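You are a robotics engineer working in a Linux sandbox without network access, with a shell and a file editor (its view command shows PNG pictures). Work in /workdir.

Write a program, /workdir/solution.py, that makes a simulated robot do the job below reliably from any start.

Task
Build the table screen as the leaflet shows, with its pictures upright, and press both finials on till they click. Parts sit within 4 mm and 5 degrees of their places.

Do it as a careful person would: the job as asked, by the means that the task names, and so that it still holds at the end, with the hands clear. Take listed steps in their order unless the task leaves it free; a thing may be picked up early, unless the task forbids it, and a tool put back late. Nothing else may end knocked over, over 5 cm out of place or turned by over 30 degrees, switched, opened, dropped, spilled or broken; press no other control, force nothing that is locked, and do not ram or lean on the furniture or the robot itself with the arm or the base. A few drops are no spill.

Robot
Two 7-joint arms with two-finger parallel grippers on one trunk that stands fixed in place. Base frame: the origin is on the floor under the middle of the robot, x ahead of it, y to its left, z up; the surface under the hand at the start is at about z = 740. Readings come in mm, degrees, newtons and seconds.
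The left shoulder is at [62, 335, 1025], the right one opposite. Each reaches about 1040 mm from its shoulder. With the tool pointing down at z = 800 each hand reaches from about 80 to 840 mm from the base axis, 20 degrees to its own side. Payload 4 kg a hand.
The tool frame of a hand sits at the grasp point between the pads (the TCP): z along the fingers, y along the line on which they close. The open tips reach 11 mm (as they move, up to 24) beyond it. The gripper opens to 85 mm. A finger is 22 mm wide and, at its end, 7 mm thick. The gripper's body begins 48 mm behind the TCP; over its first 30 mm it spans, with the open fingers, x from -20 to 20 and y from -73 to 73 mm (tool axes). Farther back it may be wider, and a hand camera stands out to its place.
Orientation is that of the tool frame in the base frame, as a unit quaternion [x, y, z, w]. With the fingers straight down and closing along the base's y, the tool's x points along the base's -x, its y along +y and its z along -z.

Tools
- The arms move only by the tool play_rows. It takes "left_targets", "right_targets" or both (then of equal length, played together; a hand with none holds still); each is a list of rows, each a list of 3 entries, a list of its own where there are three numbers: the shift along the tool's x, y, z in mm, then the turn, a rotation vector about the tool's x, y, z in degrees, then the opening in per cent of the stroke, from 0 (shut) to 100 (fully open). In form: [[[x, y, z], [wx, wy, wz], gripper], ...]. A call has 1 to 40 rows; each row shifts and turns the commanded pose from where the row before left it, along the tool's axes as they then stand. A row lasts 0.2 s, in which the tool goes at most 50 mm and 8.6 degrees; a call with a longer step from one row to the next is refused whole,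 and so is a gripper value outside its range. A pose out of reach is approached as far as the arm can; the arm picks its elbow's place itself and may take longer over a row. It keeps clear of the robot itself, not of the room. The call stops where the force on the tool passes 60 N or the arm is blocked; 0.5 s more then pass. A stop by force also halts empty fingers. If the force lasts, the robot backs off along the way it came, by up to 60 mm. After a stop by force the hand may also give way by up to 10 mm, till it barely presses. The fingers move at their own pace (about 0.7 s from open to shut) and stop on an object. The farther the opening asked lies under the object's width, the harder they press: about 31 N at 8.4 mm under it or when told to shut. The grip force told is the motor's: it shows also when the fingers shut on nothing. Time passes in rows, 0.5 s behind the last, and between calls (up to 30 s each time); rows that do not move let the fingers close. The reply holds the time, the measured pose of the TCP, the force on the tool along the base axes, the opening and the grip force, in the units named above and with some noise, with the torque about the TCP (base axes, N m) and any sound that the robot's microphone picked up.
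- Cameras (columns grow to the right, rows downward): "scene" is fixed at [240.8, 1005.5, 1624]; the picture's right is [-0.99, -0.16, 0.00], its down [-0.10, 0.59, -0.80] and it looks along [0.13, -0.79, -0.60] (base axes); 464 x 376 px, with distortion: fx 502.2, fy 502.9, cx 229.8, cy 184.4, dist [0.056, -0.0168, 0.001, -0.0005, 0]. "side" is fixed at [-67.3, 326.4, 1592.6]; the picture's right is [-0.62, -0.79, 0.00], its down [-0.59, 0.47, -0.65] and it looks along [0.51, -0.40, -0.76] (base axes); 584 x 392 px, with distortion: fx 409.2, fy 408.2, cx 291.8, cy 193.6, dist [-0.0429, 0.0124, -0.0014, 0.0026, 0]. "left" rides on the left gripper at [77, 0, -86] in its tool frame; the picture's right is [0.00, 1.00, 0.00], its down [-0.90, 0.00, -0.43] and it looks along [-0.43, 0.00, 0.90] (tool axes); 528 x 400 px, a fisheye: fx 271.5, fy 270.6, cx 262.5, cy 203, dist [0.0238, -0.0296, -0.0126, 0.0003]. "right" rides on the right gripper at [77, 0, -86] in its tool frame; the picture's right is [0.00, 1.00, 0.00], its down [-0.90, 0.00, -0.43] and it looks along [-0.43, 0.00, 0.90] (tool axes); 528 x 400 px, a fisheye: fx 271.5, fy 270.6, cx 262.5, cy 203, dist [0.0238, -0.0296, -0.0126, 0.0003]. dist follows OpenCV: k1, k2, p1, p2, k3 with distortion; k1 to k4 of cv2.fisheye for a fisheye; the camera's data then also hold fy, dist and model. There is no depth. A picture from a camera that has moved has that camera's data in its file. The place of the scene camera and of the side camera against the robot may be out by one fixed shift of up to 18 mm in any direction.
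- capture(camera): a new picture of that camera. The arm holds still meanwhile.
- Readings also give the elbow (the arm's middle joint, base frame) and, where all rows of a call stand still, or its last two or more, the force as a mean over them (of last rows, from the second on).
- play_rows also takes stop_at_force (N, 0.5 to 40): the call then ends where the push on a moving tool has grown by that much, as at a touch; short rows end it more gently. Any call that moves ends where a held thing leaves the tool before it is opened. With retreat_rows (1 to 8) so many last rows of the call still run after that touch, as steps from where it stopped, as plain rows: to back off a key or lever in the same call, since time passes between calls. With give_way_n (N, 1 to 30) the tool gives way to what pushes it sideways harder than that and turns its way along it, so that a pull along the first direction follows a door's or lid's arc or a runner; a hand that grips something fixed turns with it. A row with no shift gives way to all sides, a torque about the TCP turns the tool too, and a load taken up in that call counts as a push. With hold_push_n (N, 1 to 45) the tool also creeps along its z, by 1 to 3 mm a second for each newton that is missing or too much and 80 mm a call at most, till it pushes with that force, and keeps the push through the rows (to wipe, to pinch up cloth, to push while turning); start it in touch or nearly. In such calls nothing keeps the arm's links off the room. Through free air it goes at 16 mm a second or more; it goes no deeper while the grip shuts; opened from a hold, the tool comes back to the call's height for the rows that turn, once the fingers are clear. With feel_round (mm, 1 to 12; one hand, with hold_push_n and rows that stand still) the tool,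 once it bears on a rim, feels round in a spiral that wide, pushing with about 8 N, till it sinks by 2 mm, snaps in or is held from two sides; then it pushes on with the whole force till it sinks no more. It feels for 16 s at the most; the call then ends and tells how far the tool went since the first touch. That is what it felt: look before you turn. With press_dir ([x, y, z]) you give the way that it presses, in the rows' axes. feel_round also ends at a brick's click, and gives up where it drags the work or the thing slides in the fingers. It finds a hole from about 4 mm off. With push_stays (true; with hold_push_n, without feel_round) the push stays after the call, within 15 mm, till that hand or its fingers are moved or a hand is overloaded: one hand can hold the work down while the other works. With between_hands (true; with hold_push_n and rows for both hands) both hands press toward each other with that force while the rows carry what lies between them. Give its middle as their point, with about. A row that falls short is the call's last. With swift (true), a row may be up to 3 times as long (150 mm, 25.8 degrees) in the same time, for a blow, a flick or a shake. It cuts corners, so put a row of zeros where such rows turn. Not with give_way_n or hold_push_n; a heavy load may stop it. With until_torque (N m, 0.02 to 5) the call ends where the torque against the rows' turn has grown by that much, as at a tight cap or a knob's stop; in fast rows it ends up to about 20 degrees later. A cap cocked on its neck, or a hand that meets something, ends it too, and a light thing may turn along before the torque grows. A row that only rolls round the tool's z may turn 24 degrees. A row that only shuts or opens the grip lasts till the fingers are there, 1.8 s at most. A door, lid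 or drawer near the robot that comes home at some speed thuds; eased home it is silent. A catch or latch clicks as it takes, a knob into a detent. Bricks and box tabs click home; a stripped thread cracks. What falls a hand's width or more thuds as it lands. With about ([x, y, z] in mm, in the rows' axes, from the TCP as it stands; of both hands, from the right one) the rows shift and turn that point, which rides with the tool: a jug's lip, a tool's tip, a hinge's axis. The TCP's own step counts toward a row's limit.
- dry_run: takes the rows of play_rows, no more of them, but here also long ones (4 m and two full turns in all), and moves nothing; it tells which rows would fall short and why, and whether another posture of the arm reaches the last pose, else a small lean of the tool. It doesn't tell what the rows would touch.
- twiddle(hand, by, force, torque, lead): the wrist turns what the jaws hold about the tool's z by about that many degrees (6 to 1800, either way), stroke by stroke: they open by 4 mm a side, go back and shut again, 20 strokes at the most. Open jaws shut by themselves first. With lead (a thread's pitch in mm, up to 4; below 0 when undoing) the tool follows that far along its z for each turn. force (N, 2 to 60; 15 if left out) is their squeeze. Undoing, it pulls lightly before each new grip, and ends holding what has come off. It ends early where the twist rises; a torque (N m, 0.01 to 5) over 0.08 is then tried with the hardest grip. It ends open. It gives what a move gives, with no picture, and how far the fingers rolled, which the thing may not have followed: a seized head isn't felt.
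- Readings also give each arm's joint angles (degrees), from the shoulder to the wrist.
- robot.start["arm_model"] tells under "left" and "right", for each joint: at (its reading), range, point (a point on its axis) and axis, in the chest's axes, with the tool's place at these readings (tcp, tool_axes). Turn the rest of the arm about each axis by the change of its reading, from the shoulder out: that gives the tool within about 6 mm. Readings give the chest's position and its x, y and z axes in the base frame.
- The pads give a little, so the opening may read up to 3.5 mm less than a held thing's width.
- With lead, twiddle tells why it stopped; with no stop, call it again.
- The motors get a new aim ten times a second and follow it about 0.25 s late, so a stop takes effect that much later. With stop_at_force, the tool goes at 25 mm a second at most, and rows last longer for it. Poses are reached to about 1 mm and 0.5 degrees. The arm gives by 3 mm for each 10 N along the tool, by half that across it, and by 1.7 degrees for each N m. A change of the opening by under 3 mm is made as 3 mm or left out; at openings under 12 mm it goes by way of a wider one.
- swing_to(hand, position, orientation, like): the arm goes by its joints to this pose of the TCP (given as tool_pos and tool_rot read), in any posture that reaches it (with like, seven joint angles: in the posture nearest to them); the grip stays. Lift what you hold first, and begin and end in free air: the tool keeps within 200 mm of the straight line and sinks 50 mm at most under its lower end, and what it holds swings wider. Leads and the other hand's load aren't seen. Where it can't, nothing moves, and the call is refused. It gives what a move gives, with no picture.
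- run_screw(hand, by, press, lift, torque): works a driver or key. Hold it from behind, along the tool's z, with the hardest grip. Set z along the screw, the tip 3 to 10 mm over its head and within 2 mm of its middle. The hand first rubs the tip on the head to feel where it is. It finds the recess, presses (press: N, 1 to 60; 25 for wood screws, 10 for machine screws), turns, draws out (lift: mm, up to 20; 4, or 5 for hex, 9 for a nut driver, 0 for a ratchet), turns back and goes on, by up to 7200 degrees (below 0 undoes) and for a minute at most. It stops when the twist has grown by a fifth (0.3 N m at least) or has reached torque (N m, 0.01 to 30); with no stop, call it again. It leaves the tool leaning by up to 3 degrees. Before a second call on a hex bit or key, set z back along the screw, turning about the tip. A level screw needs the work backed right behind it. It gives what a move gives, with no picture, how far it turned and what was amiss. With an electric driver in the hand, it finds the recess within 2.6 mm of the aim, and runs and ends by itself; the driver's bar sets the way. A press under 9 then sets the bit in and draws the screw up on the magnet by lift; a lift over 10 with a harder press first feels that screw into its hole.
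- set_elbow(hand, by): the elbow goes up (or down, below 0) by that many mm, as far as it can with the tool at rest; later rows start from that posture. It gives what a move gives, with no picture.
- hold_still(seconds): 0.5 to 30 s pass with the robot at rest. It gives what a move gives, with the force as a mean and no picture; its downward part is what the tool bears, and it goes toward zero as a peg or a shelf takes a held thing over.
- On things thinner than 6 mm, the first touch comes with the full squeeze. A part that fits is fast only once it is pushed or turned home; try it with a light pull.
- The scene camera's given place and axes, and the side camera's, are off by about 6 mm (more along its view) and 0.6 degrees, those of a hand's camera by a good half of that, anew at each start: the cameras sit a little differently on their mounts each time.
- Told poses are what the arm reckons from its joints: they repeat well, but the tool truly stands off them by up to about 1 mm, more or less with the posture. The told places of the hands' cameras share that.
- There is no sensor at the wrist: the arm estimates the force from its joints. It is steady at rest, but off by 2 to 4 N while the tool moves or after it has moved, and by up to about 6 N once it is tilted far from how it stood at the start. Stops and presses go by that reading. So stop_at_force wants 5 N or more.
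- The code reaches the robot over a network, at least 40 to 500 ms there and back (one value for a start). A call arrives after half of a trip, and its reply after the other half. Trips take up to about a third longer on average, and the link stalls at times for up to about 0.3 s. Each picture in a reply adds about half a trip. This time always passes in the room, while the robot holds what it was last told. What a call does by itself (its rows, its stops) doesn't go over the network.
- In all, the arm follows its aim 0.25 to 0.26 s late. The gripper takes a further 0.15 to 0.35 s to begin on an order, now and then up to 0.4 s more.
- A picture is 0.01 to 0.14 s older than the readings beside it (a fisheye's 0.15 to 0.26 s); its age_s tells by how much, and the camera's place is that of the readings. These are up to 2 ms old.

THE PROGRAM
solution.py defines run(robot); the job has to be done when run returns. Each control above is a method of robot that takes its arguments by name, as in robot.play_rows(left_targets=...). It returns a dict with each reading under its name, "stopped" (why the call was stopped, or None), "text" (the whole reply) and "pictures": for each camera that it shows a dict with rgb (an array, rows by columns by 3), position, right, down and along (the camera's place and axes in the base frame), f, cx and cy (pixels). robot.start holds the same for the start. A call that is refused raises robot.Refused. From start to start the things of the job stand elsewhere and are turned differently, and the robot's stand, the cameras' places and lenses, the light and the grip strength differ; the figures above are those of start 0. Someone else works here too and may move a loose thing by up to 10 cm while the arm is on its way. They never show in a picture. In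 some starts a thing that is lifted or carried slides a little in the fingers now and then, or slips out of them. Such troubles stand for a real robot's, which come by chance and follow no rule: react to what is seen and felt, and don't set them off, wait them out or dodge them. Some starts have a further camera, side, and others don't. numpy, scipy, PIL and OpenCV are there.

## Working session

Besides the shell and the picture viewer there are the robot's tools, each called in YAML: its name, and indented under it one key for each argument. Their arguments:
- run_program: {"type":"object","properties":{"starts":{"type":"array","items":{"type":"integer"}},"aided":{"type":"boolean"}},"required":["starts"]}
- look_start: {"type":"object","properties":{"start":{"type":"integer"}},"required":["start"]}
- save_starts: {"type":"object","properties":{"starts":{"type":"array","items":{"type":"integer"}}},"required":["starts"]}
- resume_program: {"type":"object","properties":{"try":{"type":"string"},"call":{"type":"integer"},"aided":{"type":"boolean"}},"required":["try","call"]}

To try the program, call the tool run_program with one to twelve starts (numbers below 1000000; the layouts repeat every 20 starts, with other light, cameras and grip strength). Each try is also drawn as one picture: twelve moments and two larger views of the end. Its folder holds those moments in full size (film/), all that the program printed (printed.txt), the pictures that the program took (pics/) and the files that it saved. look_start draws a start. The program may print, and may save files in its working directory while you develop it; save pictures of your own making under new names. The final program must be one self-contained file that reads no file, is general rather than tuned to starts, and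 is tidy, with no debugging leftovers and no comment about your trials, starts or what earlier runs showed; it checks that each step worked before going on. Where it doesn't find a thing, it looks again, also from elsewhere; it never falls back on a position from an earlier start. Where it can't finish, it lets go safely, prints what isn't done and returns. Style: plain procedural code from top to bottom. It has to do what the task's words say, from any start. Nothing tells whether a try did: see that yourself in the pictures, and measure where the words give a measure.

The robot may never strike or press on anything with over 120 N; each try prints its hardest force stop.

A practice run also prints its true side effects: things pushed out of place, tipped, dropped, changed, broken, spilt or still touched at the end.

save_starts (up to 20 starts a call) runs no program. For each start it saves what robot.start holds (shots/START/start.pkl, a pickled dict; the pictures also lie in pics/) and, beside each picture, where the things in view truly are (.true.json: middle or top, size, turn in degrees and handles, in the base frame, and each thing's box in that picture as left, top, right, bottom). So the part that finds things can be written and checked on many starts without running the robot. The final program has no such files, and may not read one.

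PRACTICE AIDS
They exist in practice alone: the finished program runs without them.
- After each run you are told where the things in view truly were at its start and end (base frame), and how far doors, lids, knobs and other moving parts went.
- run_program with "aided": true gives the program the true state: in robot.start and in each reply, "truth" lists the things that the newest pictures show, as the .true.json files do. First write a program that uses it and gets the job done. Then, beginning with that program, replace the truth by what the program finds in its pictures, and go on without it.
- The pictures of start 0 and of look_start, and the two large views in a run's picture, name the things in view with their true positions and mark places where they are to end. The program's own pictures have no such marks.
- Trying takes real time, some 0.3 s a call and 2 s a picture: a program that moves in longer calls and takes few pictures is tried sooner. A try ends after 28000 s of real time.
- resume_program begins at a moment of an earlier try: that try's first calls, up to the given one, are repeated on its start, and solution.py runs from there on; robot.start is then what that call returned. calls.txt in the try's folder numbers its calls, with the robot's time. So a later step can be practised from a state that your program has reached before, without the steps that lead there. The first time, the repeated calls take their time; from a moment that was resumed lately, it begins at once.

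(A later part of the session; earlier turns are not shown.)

View /workdir/v/a.png

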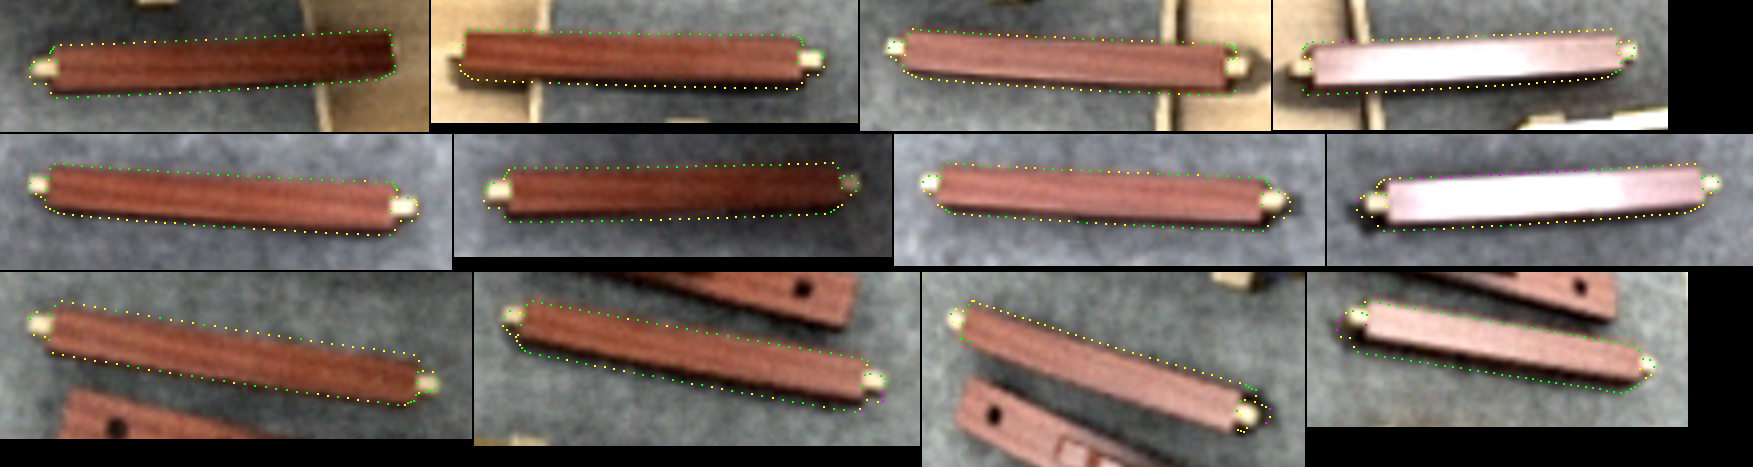

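```bash
cd /workdir; python3 - <<'E'
s=open('src/a_shapes.py').read()
s=s.replace('''shape([box((-68, 68), (-8.5, 8.5), (0, 14), WOOD), box((-76, 76), (-2.9, 2.9), (0.1, 13.9), PALE)]),''','''shape([box((-68, 68), (-8, 8), (0.2, 13.8), WOOD), box((-76, 76), (-2.8, 2.8), (0.3, 13.7), PALE)]),''')
s=s.replace('''    "unseen things":''','''    "upper arm": shape([lathed([(60, 0), (80, 330), (80, 440), (45, 480)], ROBOT, sides=8)], 40.0),
    "forearm": shape([lathed([(60, 0), (52, 330)], ROBOT, sides=8)], 25.0),
    "mast": shape([box((-70, 0), (-35, 35), (0, 900), ROBOT)], 40.0),
    "unseen things":''')
s=s.replace('''def step_between(''','''def frame(origin, along, towards):
    """The pose whose z runs along a direction and whose y points as nearly as it can towards another."""
    pose, z = shift(*origin), unit(np.asarray(along, float))
    x = unit(np.cross(towards, z))
    pose[:3, :3] = np.array([x, np.cross(z, x), z]).T
    return pose


def step_between(''')
open('src/a_shapes.py','w').write(s)

s=open('src/c_motion.py').read()
a=s.index('def comfortable'); b=s.index('def hand_at')
s=s[:a]+'''def limbs(hand, joints):
    _, points, axes = forward(hand, joints)
    return [thing("upper arm", frame(points[1], points[3] - points[1], axes[3])),
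            thing("forearm", frame(points[3], points[5] - points[3], axes[3]))]


def comfortable(hand, joints, others, margin=7.0):
    """Clear of the joints' stops, of singular postures and of others, with the elbow high."""
    if joints is None:
        return False
    limits = arms[hand]["range"]
    if (joints < limits[:, 0] + margin).any() or (joints > limits[:, 1] - margin).any() or min(
            joints[3] - 10, abs(joints[5])) < margin:
        return False
    upper, fore = limbs(hand, joints)
    rise = upper["pose"][:3, 2]
    return rise[2] > 0.15 and rise[0] > -0.15 and min(clearance(upper, others), clearance(fore, others)) > 8 + margin


def postures(hand, poses, others):
    """Comfortable joint angles for the first of some poses from which the rest can be reached as well."""
    arm = arms[hand]
    wrist = poses[0][:3, 3] - 310 * poses[0][:3, 2] - arm["points"][1]
    if not 245 < np.linalg.norm(wrist) < 725:
        return
    for swivel in (0, -25, 25, -50, 50, -75, 75):
        seed = np.array([heading(wrist) * arm["axes"][0, 2], 30, swivel, 90, 0, 60, 0])
        joints = solve(hand, poses[0], seed)
        if joints is None:
            continue
        flipped = (joints + [0, 0, 0, 0, 180, -2 * joints[5], 180] + 180) % 360 - 180
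        for choice in sorted((joints, flipped), key=lambda angles: abs(angles[4])):
            if abs(choice[4]) < 135 and comfortable(hand, choice, others) and all(
                    comfortable(hand, later, others) and abs(later - choice).max() < 70
                    for later in (solve(hand, pose, choice) for pose in poses[1:])):
                yield choice


def reachable(hand, poses, others):
    return next(postures(hand, poses, others), None) is not None


'''+s[b:]
a=s.index('def obstacles'); b=s.index('def clearance(')
s=s[:a]+'''def things_about(*without):
    return [item for item in scene if not among(item, without)]


def obstacles(hand):
    """What this hand may run into: the things about, and the other arm with its load."""
    other = OTHER[hand]
    return things_about(arms[hand]["held"]) + limbs(other, arms[other]["joints"]) + [
        hand_at(where(other), arms[other]["width"])]


'''+s[b:]
s=s.replace('''            least = min(least, distance - (12 if other["kind"] in ("hand", "leaflet") else 0))''','''            least = min(least, distance - (10 if other["kind"] in ("hand", "leaflet") else 0))''')
a=s.index('def swing_path'); b=s.index('def look(')
s=s[:a]+'''def swing_is_clear(hand, first, second, others):
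    count = int(abs(second - first).max() / 5) + 2
    steps = [first + (second - first) * i / count for i in range(count + 1)]
    path = [forward(hand, joints)[0] for joints in steps]
    points = np.array(path)[:, :3, 3]
    straight = np.linspace(points[0], points[-1], 20)
    return (np.linalg.norm(points[:, None] - straight, axis=2).min(1).max() < 180
            and points[:, 2].min() > straight[:, 2].min() - 40 and clearance_along(hand, path[1:-1], others) > 18
            and all(clearance(limb, others) > 8 for joints in steps[2:-1:2] for limb in limbs(hand, joints)))


def travel(robot, hand, goal, then=()):
    """Goes to a pose by the lowest clear way, if there is one: up, a swing, down. The arm ends in a posture
    that suits the poses that are to follow. Tells whether it went."""
    arm, start, others = arms[hand], aimed(hand), obstacles(hand)
    margins = [min(15, clearance_along(hand, [pose], others) - 2) for pose in (start, goal)]
    if margins[1] < 0:
        return False
    ends = sorted(postures(hand, [goal, *then], others),
                  key=lambda joints: abs(joints - arm["joints"]).sum() + 1.5 * abs(joints[2]))
    for height in np.arange(min(start[2, 3], goal[2, 3]), 1250, 30):
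        tops = [shift(z=max(0, height - pose[2, 3])) @ pose for pose in (start, goal)]
        if any(clearance_along(hand, line(pose, top, 6), others) < margin
               for pose, top, margin in zip((start, goal), tops, margins)):
            break
        first = solve(hand, tops[0], arm["joints"])
        for end in ends[:4] if first is not None else []:
            second = solve(hand, tops[1], end)
            if comfortable(hand, second, others, 3) and swing_is_clear(hand, first, second, others):
                if height > start[2, 3]:
                    go(robot, hand, tops[0])
                swing(robot, hand, tops[1], second)
                if height > goal[2, 3]:
                    go(robot, hand, goal)
                return True
    return False


def park(robot, hand):
    side = 1 if hand == "left" else -1
    for x, y, z, yaw in ((430, 330, 1130, 100), (430, 330, 1130, 180), (430, 330, 1130, -100), (500, 250, 1180, 60)):
        if travel(robot, hand, tool_at(x, side * y, z, side * yaw)):
            return
    raise Trouble(f"the {hand} hand has no clear way out")


def reach(robot, hand, goal, then=()):
    """Travels to a pose; if need be the other hand makes way, and this one goes by way of its own side."""
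    for mover in (OTHER[hand], hand, None):
        if travel(robot, hand, goal, then):
            return
        if mover:
            park(robot, mover)
    raise Trouble(f"the {hand} hand has no clear way")


'''+s[b:]
s=s.replace('''        if arm["width"] < 2:
            kind, arm["held"]["lost"], arm["held"] = arm["held"]["kind"], True, None
''','''        if arm["width"] < 1.5:
            kind, arm["held"] = arm["held"]["kind"], None
''')
open('src/c_motion.py','w').write(s)

s=open('src/d_finding.py').read()
s=s.replace('''    return shares
''','')
s=s.replace("    shares = fit(views, marks + tips","    fit(views, marks + tips")
s+='''

def of_kind(kind):
    return [item for item in scene if item["kind"] == kind]


def the_base():
    return of_kind("base")[0]


def seated():
    return [item for item in scene if "seat" in item]


def find_base(views, area):
    """Finds the base anew, with the parts that are on it. Tells whether it could."""
    old, parts = the_base(), seated()
    before = scene[:]
    scene[:] = things_about(old, *parts)
    guesses = [likest(thing("base", pose), old["pose"]) for pose in search("base", views, area, 2)]
    found = best_match("base", views, [old["pose"]] + guesses + [pose @ turn(z=180) for pose in guesses if parts],
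                       [(part["kind"], part["seat"]) for part in parts])
    scene[:] = before
    if found:
        old["pose"] = found["pose"]
        for part in parts:
            part["pose"] = old["pose"] @ part["seat"]
    return found is not None


def find_loose(kind, views, guesses, count):
    """Adds up to so many loose parts of a kind to the scene: first where they are supposed to be, then anywhere."""
    for pose in guesses:
        item = best_match(kind, views, [pose]) if count else None
        if item and item["share"] > SURE_MATCH:
            scene.append(item)
            count -= 1
    for _ in range(count):
        item = best_match(kind, views, guesses + search(kind, views, WHOLE_TABLE, 5))
        if item:
            scene.append(item)


def survey(robot, lean=0):
    """Looks the whole table over with both hands and finds all things anew."""
    wall, views = of_kind("wall")[0], []
    for hand in HANDS:
        if where(hand)[2, 3] < 1000:
            park(robot, hand)
    unseen = thing("unseen things", shift(z=TABLE))
    scene.append(unseen)
    try:
        for hand, side in (("left", 1), ("right", -1)):
            for x, y, yaw in ((470, 130, 0), (470, 430, 0), (520, 110, 180), (520, 420, 180)):
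                y = max(side * y, wall["pose"][1, 3] + 170)
                poses = [tool_at(x + lean, y, 1060, yaw + side * (lean + extra)) for extra in (0, 25, 50)]
                reach(robot, hand, next((pose for pose in poses if reachable(hand, [pose], scene)), poses[0]))
                views += look(robot, hand)
    finally:
        scene[:] = things_about(unseen)
    recognise(views)


def recognise(views):
    old = scene[:]
    first_time = not of_kind("base")
    scene[:] = [item for item in old if item["kind"] in ("table", "wall", "mast", "base") or "seat" in item]
    if first_time:
        scene.extend(thing("base", pose) for pose in search("base", views, WHOLE_TABLE, 1))
        calibrate(views)
    if not of_kind("base") or not find_base(views, WHOLE_TABLE):
        scene[:] = old
        raise Trouble("the base is not to be seen")
    slots = []
    for kind in ("leaflet", *RACKS):
        riders = [rider for rider in RACKS.get(kind, ()) if any(
            item["kind"] == rider[0] and "seat" not in item for item in old) or first_time]
        guesses = [item["pose"] for item in old if item["kind"] == kind] + search(kind, views, WHOLE_TABLE, 5)
        item = best_match(kind, views, guesses, riders)
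        if item:
            scene.append(item)
            slots += [(part, item["pose"] @ slot) for part, slot in riders]
    if first_time:
        calibrate(views)
    slots += [(item["kind"], item["pose"]) for item in old if item["kind"] in RESTS and "seat" not in item]
    for kind in ("post", "plum panel", "narrow panel", "brace", "top rail", "middle rail", "finial"):
        count = sum(part == kind for part, _ in SEATS) - len(of_kind(kind))
        find_loose(kind, views, [pose for part, pose in slots if part == kind], count)
'''
s=s.replace("MATCH = 0.42\n","MATCH = 0.42\nSURE_MATCH = 0.55\n")
s=s.replace('''not in ("table", *(RACKS if kind not in RACKS else ()))]''','''not in ("table", *(RACKS if kind not in RACKS else ()))]''')
open('src/d_finding.py','w').write(s)
E
cat > src/e_grasping.py <<'E'


# ---------------------------------------------------------------- taking hold

X, Y, Z = np.eye(3)
FROM_ABOVE = (0, 8, -8, 16, -16, 30, -30)
FROM_THE_SIDE = (90, -90, 75, -75, 105, -105)
# Places to hold each part: a point in it, the line on which the fingers close, the width there, how far the
# fingertips pass the point, and the ways they may come from, as turns about that line.
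HOLDS = {
    "brace": [((-6, 0, 36), Y, 10, (12,), FROM_ABOVE + (60, -60, 90)), ((-3, 0, 32), X, 30, (3,), FROM_THE_SIDE[:2])],
    "post": [((0, 0, 146), line, 20, (14,), FROM_ABOVE) for line in (X, Y)]
    + [((0, 0, z), line, 20, (7, 4), FROM_THE_SIDE) for z in (110, 70) for line in (X, Y)],
    "narrow panel": [((0, 0, 34), Y, 6, (5,), FROM_ABOVE)] + [((x, 0, 20), Z, 40, (1.5,), (90, -90)) for x in (45, -45)],
    "middle rail": [((x, 0, 7), Y, 16.5, (4.5, 2.5), FROM_ABOVE) for x in (0, 15, -15)]
    + [((x, 0, 7), Z, 14, (6,), (90, -90)) for x in (48, -48)],
    "plum panel": [((0, 0, 90), Y, 6, (14,), FROM_ABOVE)],
    "top rail": [((x, 0, 6), Y, 22, (3, 1), FROM_ABOVE) for x in (0, 25, -25, 55, -55)]
    + [((x, 0, 6), Z, 12, (7, 3), (90, -90, 75, -75, 105, -105)) for x in (64, -64, 85, -85)],
    "finial": [((0, 0, 14.5), Y, 18, (7, 5), FROM_THE_SIDE + (60, -60)), ((0, 0, 12), Y, 18, (9,), (0,)),
               ((0, 0, 14.5), Z, 29, (7,), (90, -90))],
}
STAND_OFF = 65.0


@lru_cache(maxsize=None)
def grasps(kind):
    """All the ways to hold a part, the best first: the tool's pose in the part, and the width held."""
    found = []
    for rank, (point, closing, width, bites, angles) in enumerate(HOLDS[kind]):
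        for order, angle in enumerate(angles):
            along = carry(turn(*closing * angle), -X if closing is Z else -Z)
            for bite in bites:
                for side in SIDES:
                    pose = frame(point + along * (bite - tip_reach(width)), along, side * closing)
                    if clearance(hand_at(pose, width + 12), [thing(kind, np.eye(4))]) > 2:
                        cost = 3 * rank + (order + 1) // 2 + bites.index(bite) + 0.5 * (pose[2, 0] < -0.5)
                        found.append({"cost": cost, "pose": pose, "width": width, "point": np.array(point, float)})
    return sorted(found, key=lambda grasp: grasp["cost"])


def grasp_pose(item, grasp):
    """The tool's pose for a grasp of a part as it lies, with the fingers closing on a level line."""
    pose = item["pose"] @ grasp["pose"]
    point, closing = carry(item["pose"], grasp["point"]), pose[:3, 1]
    if abs(closing[2]) > 0.4:
        return pose
    levelling = turn(*np.degrees(np.cross(closing, unit(closing * [1, 1, 0]))))
    return shift(*point) @ levelling @ shift(*-point) @ pose


def room_to_take(hand, item, grasp):
    """The opening with which the hand can get at a part in this way, or None."""
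    pose, others = grasp_pose(item, grasp), things_about(item)
    way = [pose @ shift(z=-back) for back in (0, 12, 25, 45, STAND_OFF)]
    if pose[2, 2] > -0.5:
        return None
    for opening in (grasp["width"] + 16, grasp["width"] + 10, grasp["width"] + 6):
        if clearance(hand_at(pose, grasp["width"]), others) > 0.8 and all(
                clearance(hand_at(one, opening), others) > 1.2 for one in way):
            return opening if reachable(hand, [way[-1], pose, shift(z=STAND_OFF) @ pose], others) else None
    return None


def around(item, margin=130):
    return [(value - margin, value + margin) for value in middle_of(item)[:2]]


def look_closely(robot, hand, item):
    """Finds a loose part anew from where the hand is. Tells how far it is from where it was supposed to be."""
    views, kind, supposed = look(robot, hand), item["kind"], item["pose"]
    scene[:] = things_about(item)
    found = best_match(kind, views, [supposed])
    if not found or found["share"] < SURE_MATCH or kind in ("finial", "middle rail"):
        area = around(item, 30 if found and kind == "finial" else 160)
        found = best_match(kind, views, [supposed] + search(kind, views, area, 5))
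    scene.append(item)
    if not found:
        raise Trouble(f"the {kind} is no longer where it was")
    item["pose"] = likest(found, supposed) if kind != "finial" else found["pose"]
    return gap(*(pose @ shift(*item["shape"]["middle"]) for pose in (supposed, item["pose"])))


def close_on(robot, hand, item, grasp, pose):
    """Goes in, shuts the fingers and checks the width that they hold."""
    arm = arms[hand]
    go(robot, hand, pose @ shift(z=-20), 8, stop_at_force=10)
    go(robot, hand, pose, 3, stop_at_force=8)
    set_opening(robot, hand, 0)
    if not -3.5 < arm["width"] - grasp["width"] < 2.5:
        raise Trouble(f"the {hand} hand holds {arm['width']:.0f} mm, which is not the {item['kind']}")
    arm["held"], arm["grip"] = item, inverse(grasp["pose"])


def pick_up(robot, item, choose):
    """Takes a part with the hand and the grasp that choose() gives, chosen anew if it lies otherwise than thought."""
    for _ in range(4):
        hand, grasp, opening = choose()
        pose = grasp_pose(item, grasp)
        set_opening(robot, hand, opening)
        reach(robot, hand, pose @ shift(z=-STAND_OFF), [pose, shift(z=STAND_OFF) @ pose])
        distance, angle = look_closely(robot, hand, item)
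        if distance > 15 and item["kind"] not in ("finial", "top rail", "middle rail"):
            raise Trouble(f"the {item['kind']} has been moved")
        if distance < 8 and angle < 15 and room_to_take(hand, item, grasp) == opening:
            pose = grasp_pose(item, grasp)
            go(robot, hand, pose @ shift(z=-STAND_OFF + 10), 10)
            close_on(robot, hand, item, grasp, pose)
            go(robot, hand, shift(z=40) @ pose, 5, stop_at_force=20)
            return hand
    raise Trouble(f"the {item['kind']} could not be made out")


def let_go(robot, hand, back=45.0):
    """Opens a little and draws back along the fingers."""
    arm = arms[hand]
    arm["held"] = None
    set_opening(robot, hand, min(85.0, arm["width"] + 12))
    go(robot, hand, aimed(hand) @ shift(z=-back), 10)
E
cat > src/f_building.py <<'E'


# ---------------------------------------------------------------- putting parts in

# The heights over its seat at which each part is lined up, and the height at which it meets its counterpart.
LIFTS = {"brace": (40, 19), "post": (105, 69, 25), "narrow panel": (197, 166), "middle rail": (157, 126),
         "plum panel": (143, 112), "top rail": (50, 28), "finial": (35, 15)}
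SLIDES_DOWN = {"narrow panel": 50, "middle rail": 35}
IN_THE_FINGERS = np.array([3, 0.6, 3, 1, 5, 1.0])


def lowest_lift(kind, pose, width, others):
    """How near to its seat the hand can bring a part without touching anything, or None if not near enough."""
    lowest = None
    for lift in range(SLIDES_DOWN.get(kind, 0) + 20, -1, -2):
        lifted = shift(z=lift) @ pose
        if min(clearance(hand_at(lifted, opening), others) for opening in (width, width + 12)) < (
                4 if kind in SLIDES_DOWN else 1.5):
            break
        lowest = lift
    return lowest if lowest is not None and lowest <= SLIDES_DOWN.get(kind, 0) else None


def ways_to_seat(hand, item, seat, grasp):
    """The seat in each of its like poses in which this hand can put the part in, and the drop that is left."""
    kind, others = item["kind"], things_about(item)
    side = 1 if hand == "left" else -1
    seats = [seat @ same for same in ALIKE.get(kind, [turn()])]
    for way in sorted(seats, key=lambda one: (the_base()["pose"] @ one @ grasp["pose"])[:3, 2] @ [-0.5, side, 0]):
        pose = the_base()["pose"] @ way @ grasp["pose"]
        if pose[2, 2] > 0.3 or clearance(hand_at(pose @ shift(z=-STAND_OFF), grasp["width"] + 12), others) < 3:
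            continue
        drop = lowest_lift(kind, pose, grasp["width"], others)
        if drop is not None and reachable(hand, [shift(z=LIFTS[kind][0]) @ pose, shift(z=drop) @ pose,
                                                 shift(z=drop) @ pose @ shift(z=-STAND_OFF)], others):
            yield way, drop


def hands_for(item):
    return HANDS if middle_of(item)[1] > 0 else HANDS[::-1]


def direct_grasp(item, seat):
    """The best (hand, grasp, opening) for taking a part and seating it without a change of hold, or None."""
    best, least = None, np.inf
    for extra, hand in zip((0, 4), hands_for(item)):
        for grasp in grasps(item["kind"]):
            opening = room_to_take(hand, item, grasp) if grasp["cost"] + extra < least else None
            way = opening and next(ways_to_seat(hand, item, seat, grasp), None)
            if way:
                cost = grasp["cost"] + extra + way[1] / 4 + (grasp["width"] + 16 - opening) / 4
                if cost < least:
                    best, least = (hand, grasp, opening), cost
    return best


def watching_poses(hand, point, across):
    """Poses from which this hand's camera sees a point, best from along a level line through it."""
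    poses = []
    for swerve in range(0, 360, 20):
        for elevation, cost in ((28, 0), (42, 1), (14, 1.5), (55, 3)):
            towards_eye = carry(turn(z=heading(across) + swerve) @ turn(y=-elevation), X)
            for distance in (200, 250):
                for roll in (0, 90, -90, 180):
                    camera = frame(point + distance * towards_eye, -towards_eye, UP) @ turn(z=roll) @ turn(x=-6)
                    pose = camera @ arms[hand]["fingers"]
                    away = np.linalg.norm(pose[:3, 3] - 310 * pose[:3, 2] - arms[hand]["points"][1] - [250, 0, 0])
                    poses.append((cost + 5 * np.sin(np.radians(swerve)) ** 2 + distance / 40 + abs(roll) / 180
                                  + max(0, away - 250) / 60, pose))
    return [pose for _, pose in sorted(poses, key=lambda pair: pair[0])]


def watch(robot, hand, item, point, coming):
    """Brings the free hand to where it sees the held part meet its counterpart, clear of the poses to come."""
    holder, others = OTHER[hand], obstacles(hand)
    others += [hand_at(pose, arms[holder]["width"] + 12) for pose in coming]
    points = carry(item["pose"], item["shape"]["points"][::3])
    points = points[np.argsort(np.linalg.norm(points - point, axis=1))[:len(points) * 2 // 3]]
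    points = np.vstack([points, points - [0, 0, 30]])
    blockers = [one for one in things_about(item) if one["kind"] != "base"] + [hand_at(where(holder), arms[holder]["width"])]
    if arms[hand]["opening"] < 85:
        set_opening(robot, hand, 85.0)
    for second_try in (False, True):
        tried = 0
        for pose in watching_poses(hand, point, where(holder)[:3, 1]):
            if tried == 4:
                break
            eye = (pose @ inverse(arms[hand]["fingers"]))[:3, 3]
            hidden = cast(eye, unit(points - eye), blockers)[0] < np.linalg.norm(points - eye, axis=1) - 12
            if hidden.mean() < 0.25 and clearance_along(hand, [pose], others) > 15 and reachable(hand, [pose], others):
                if travel(robot, hand, pose):
                    return
                tried += 1
        if not second_try:
            park(robot, hand)
    raise Trouble(f"the {hand} hand finds no place to watch from")


def measure(robot, hand, item, spread, guesses):
    """Finds the base and one part in both hands' pictures, as this hand's camera sees the world."""
    views = look(robot, hand, OTHER[hand])
    frame_parts = [the_base()] + [part for part in seated() if part is not item]
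    others = scene + [view["gripper"] for view in views]
    supposed = item["pose"]
    for search_first in (False, True):
        if search_first and not find_base(views, around(the_base(), 260)):
            break
        before, best = [member["pose"] for member in views + frame_parts], None
        for guess in guesses:
            for member, pose in zip(views + frame_parts, before):
                member["pose"] = pose
            item["pose"] = where(hand) @ guess @ inverse(where(hand)) @ supposed
            shares = fit(views, [item] + frame_parts, others, [
                ([item], where(hand) @ shift(z=14) if arms[hand]["held"] else looseness(item)[0], spread),
                (frame_parts, the_base()["pose"], [2, 2, 0.4, 0.05, 0.05, 1]),
                (views[1:], None, [0.8, 0.8, 0.8, 0.08, 0.08, 0.08])], ((8, 5, 3), (3, 2, 2)))
            result = shares[0], max(shares[1], np.mean(shares[1:])), item["pose"], the_base()["pose"]
            if best is None or result[0] > best[0] + 0.03:
                best = result
            if best[0] > SURE_MATCH or result[1] < 0.3:
                break
        for member, pose in zip(views + frame_parts, before):
            member["pose"] = pose
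        if best[1] > 0.3:
            item["pose"] = best[2]
            move_base(best[3])
            return best[0]
    item["pose"] = supposed
    raise Trouble("the base is not where it was")


def move_base(pose):
    the_base()["pose"] = shift(*pose[:3, 3]) @ turn(z=heading(pose[:3, 0]))
    for part in seated():
        part["pose"] = the_base()["pose"] @ part["seat"]


def misfit(item, pose):
    """How far the part's foot is from that of a pose, across and upward, and by what angle it is turned."""
    offset = item["pose"][:3, 3] - pose[:3, 3]
    angle = np.degrees(np.arccos(min(1.0, item["pose"][2, 2]))) if item["kind"] == "finial" else gap(item["pose"], pose)[1]
    return np.linalg.norm(offset[:2]), offset[2], angle


def tool_over(hand, seat, lift):
    return shift(z=lift) @ the_base()["pose"] @ seat @ inverse(arms[hand]["grip"])


def line_up(robot, hand, item, seat, lift):
    """Holds the part over its seat and corrects the hand till the pictures show it there."""
    arm = arms[hand]
    slides = [shift(z=down) @ turn(y=angle) for down in (0, 8, 16) for angle in (0, 10, -10, 22, -22)]
    for _ in range(4):
        share = measure(robot, hand, item, IN_THE_FINGERS, slides)
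        if share < 0.3:
            raise Trouble(f"the {item['kind']} cannot be made out in the hand")
        arm["grip"] = inverse(where(hand)) @ item["pose"]
        across, _, angle = misfit(item, shift(z=lift) @ the_base()["pose"] @ seat)
        if across > 20:
            raise Trouble("the base has been moved")
        go(robot, hand, tool_over(hand, seat, lift), 4, stop_at_force=10)
        if across < 2.5 and angle < (5 if item["kind"] == "finial" else 2):
            return
    raise Trouble(f"the {item['kind']} does not line up")


def height_left(item, seat):
    return item["pose"][2, 3] - (the_base()["pose"] @ seat)[2, 3]


def lower(robot, hand, item, seat, drop):
    """Lowers the part into its seat, lining it up on the way. Tells whether it went down without catching."""
    lifts = LIFTS[item["kind"]]
    for lift, following in zip(lifts, (*lifts[1:], drop or -1.5)):
        line_up(robot, hand, item, seat, lift)
        move(robot, hand, tool_over(hand, seat, following), 3 if following == lifts[-1] else 2, stop_at_force=8)
        if height_left(item, seat) > max(following, 0) + (7 if item["kind"] == "finial" and following < 0 else 2):
            return False
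    return True


def press_till_click(robot, hand, item, seat):
    reply = move(robot, hand, tool_over(hand, seat, -7), 0.7, stop_at_force=35)
    print(reply["text"])


def seat_part(robot, hand, item, seat):
    """Takes the held part to its seat, puts it in and lets go."""
    arm, kind = arms[hand], item["kind"]
    grasp = {"pose": inverse(arm["grip"]), "width": arm["width"]}
    way = next(ways_to_seat(hand, item, seat, grasp), None)
    if way is None:
        raise Trouble(f"the {hand} hand cannot bring the {kind} to its seat")
    seat, drop = way
    coming = [tool_over(hand, seat, drop), tool_over(hand, seat, drop) @ shift(z=-STAND_OFF)]
    reach(robot, hand, tool_over(hand, seat, LIFTS[kind][0]), coming)
    meeting = shift(z=LIFTS[kind][-1] + (50 if kind == "post" else 5)) @ the_base()["pose"] @ seat
    watch(robot, OTHER[hand], item, meeting[:3, 3], coming)
    for _ in range(3):
        if lower(robot, hand, item, seat, drop):
            break
        go(robot, hand, tool_over(hand, seat, LIFTS[kind][0]), 6, stop_at_force=15)
    else:
        raise Trouble(f"the {kind} does not go in")
    if kind == "finial":
        press_till_click(robot, hand, item, seat)
    let_go(robot, hand, STAND_OFF)
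    item["pose"] = the_base()["pose"] @ seat
    share = measure(robot, hand, item, np.array([1.5, 1.5, 3, 1.5, 1.5, 1.5]), [shift(z=-up) for up in (0, 8, 16, 24)])
    across, up, angle = misfit(item, the_base()["pose"] @ seat)
    print("   seated?", kind, round(share, 2), round(across, 2), round(up, 2), round(angle, 2))
    if share < 0.25 or across > 3 or abs(up) > 2.5 or angle > 4:
        raise Trouble(f"the {kind} does not sit in its place")
    item["seat"] = seat


def fit_part(robot, kind, seat):
    loose = [item for item in of_kind(kind) if "seat" not in item]
    if not loose:
        raise Trouble(f"no {kind} is to be seen")
    item = next((item for item in loose if direct_grasp(item, seat)), loose[0])

    def choose():
        choice = direct_grasp(item, seat)
        if choice is None:
            raise Trouble(f"there is no way to take the {kind}")
        return choice

    seat_part(robot, pick_up(robot, item, choose), item, seat)


def run(robot):
    set_up_arms(robot.start)
    views = [make_view(robot.start["pictures"][hand], hand, where(hand), arms[hand]["width"]) for hand in HANDS]
    for view in views:
        learn_table_looks(view)
    scene[:] = [thing("table", shift(z=TABLE)), thing("mast", shift(z=TABLE)), find_wall(views[1])]
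    survey(robot)
    for kind, seat in SEATS:
        fit_part(robot, kind, seat)
    for hand in HANDS:
        park(robot, hand)
E
cat > tools/mock.py <<'E'
"""kinematic mock: no pictures, perception stubbed by the recorded scene"""
import sys; sys.path.insert(0,'/workdir/tools')
from dbg import *
from scipy.spatial.transform import Rotation as Ro
class Mock:
    class Refused(Exception): pass
    def __init__(s,m,st):
        s.m=m; s.start=st; m.set_up_arms(st); s.n=0; s.t=0; s.calls=[]
        s.a={h:dict(pose=a['pose'],q=a['joints'],w=85.) for h,a in m.arms.items()}; s.width=None
    def reply(s):
        r={'stopped':None,'text':'click'}; s.n+=1
        for h,a in s.a.items(): r.update({h+'_tool_pos':a['pose'][:3,3],h+'_tool_rot':Ro.from_matrix(a['pose'][:3,:3]).as_quat(),h+'_joint angles':a['q'],h+'_gripper_width':a['w'],h+'_ft_force':np.zeros(3)})
        return r
    def play_rows(s,**k):
        for h,a in s.a.items():
            for row in k.get(h+'_targets',[]):
                assert np.linalg.norm(row[0])<=50 and np.linalg.norm(row[1])<=8.6 and 0<=row[2]<=100
                a['pose']=a['pose']@s.m.nudge(row[0]+row[1]); q=s.m.solve(h,a['pose'],a['q']); s.t+=.2
                if q is None or abs(q-a['q']).max()>60 or (abs(q)>s.m.arms[h]['range'][:,1]).any(): print('      !!IK trouble',h,q,a['q'])
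                if q is not None: a['q']=q
                if row[2]>0: a['w']=row[2]*.85
                elif s.width: a['w']=s.width; s.width=None
        s.t+=.8; return s.reply()
    def swing_to(s,hand,position,orientation,like):
        a=s.a[hand]; T=s.m.shift(*position); T[:3,:3]=Ro.from_quat(orientation).as_matrix(); s.t+=1+abs(a['q']-like).max()/22
        a['pose']=T; a['q']=np.array(like); s.calls.append((hand,np.round(position),np.round(like))); return s.reply()
    def hold_still(s,seconds): s.t+=1; return s.reply()
def scene_of(m,s):
    if os.path.exists(f'/workdir/v/scene{s}.pkl') and s not in(8,17): S=pickle.load(open(f'/workdir/v/scene{s}.pkl','rb'))[0]
    else: S=[]
    L=pickle.load(open(rundir(s)+'/log.pkl','rb')); truth={}
    for t in L[0][2]['truth']+[t for e in L[1:] if isinstance(e[2],dict) for t in e[2].get('truth',[])]:
        if all(np.linalg.norm(np.subtract(t['centre'],o['centre']))>15 for o in truth.get(t['name'],[])): truth.setdefault(t['name'],[]).append(t)
    sh,tu=m.shift,m.turn; out=[]
    def flat(t,off): return sh(*t['centre'][:2],740)@tu(z=t['yaw']+off)
    out.append(('base',flat(truth['screen base'][0],0)))
    out+=[x for x in S if x[0]=='leaflet'] or [('leaflet',flat(truth['screen leaflet'][0],90))]
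    for k in m.RACKS:
        P=flat(truth[k][0],90); out.append((k,P)); out+=[(p,P@x) for p,x in m.RACKS[k]]
    t=truth['middle rail'][0]; out.append(('middle rail',sh(*t['centre'])@tu(z=t['yaw'])@tu(x=t['tilt'])@sh(z=-7)))
    t=truth['top rail'][0]; out+=[x for x in S if x[0]=='top rail'] or [('top rail',sh(*t['centre'])@tu(z=t['yaw'])@tu(x=t['tilt'])@sh(z=-18))]
    for t in truth['brass finial']: out.append(('finial',sh(*t['centre'])@tu(z=t['yaw']+(90 if t['tilt']!=90 else 0))@tu(y=90)@sh(z=-14.5)))
    return L[0][2],out
def trial(s,edit=None,verbose=False):
    m=module(); st,S=scene_of(m,s); r=Mock(m,st)
    if edit: S=edit(m,S)
    def rec(views):
        if not m.of_kind('base'): m.scene.extend(m.thing(*x) for x in S)
    m.recognise=rec; m.look=lambda robot,*h:[robot.hold_still(.5)][:0]; m.look_closely=lambda *a:(0,0); m.measure=lambda *a,**k:1
    co=m.close_on
    def close_on(robot,hand,item,grasp,*a): r.width=grasp['width']; return co(robot,hand,item,grasp,*a)
    m.close_on=close_on; sp=m.seat_part; info=[]
    def seat_part(robot,hand,item,seat):
        t=time.time(); n=len(r.calls); g=m.inverse(m.arms[hand]['grip']); sp(robot,hand,item,seat)
        info.append(f"{item['kind'][:3]}:{hand[0]}{np.degrees(np.arccos(-g[2,2])):.0f}/{len(r.calls)-n}")
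    m.seat_part=seat_part
    if not verbose: m.print=lambda *a,**k:None if str(a[0]).startswith(('   seated','click')) else print('    ',*a)
    t=time.time()
    try: m.run(r); res='ok'
    except m.Trouble as e: res=str(e)
    print(s,res,'cpu',round(time.time()-t),'sim',round(r.t),'calls',r.n,'swings',len(r.calls),' '.join(info),flush=True); return m,r
if __name__=='__main__':
    for s in map(int,sys.argv[1:]): trial(s)
E
timeout 550 python3 tools/mock.py 0 8
```

```text
0 the left hand has no clear way out cpu 14 sim 238 calls 98 swings 22 bra:r0/2 bra:r0/2 bra:r0/2 bra:r0/2
8 the left hand has no clear way out cpu 6 sim 125 calls 42 swings 13 bra:r0/2
```

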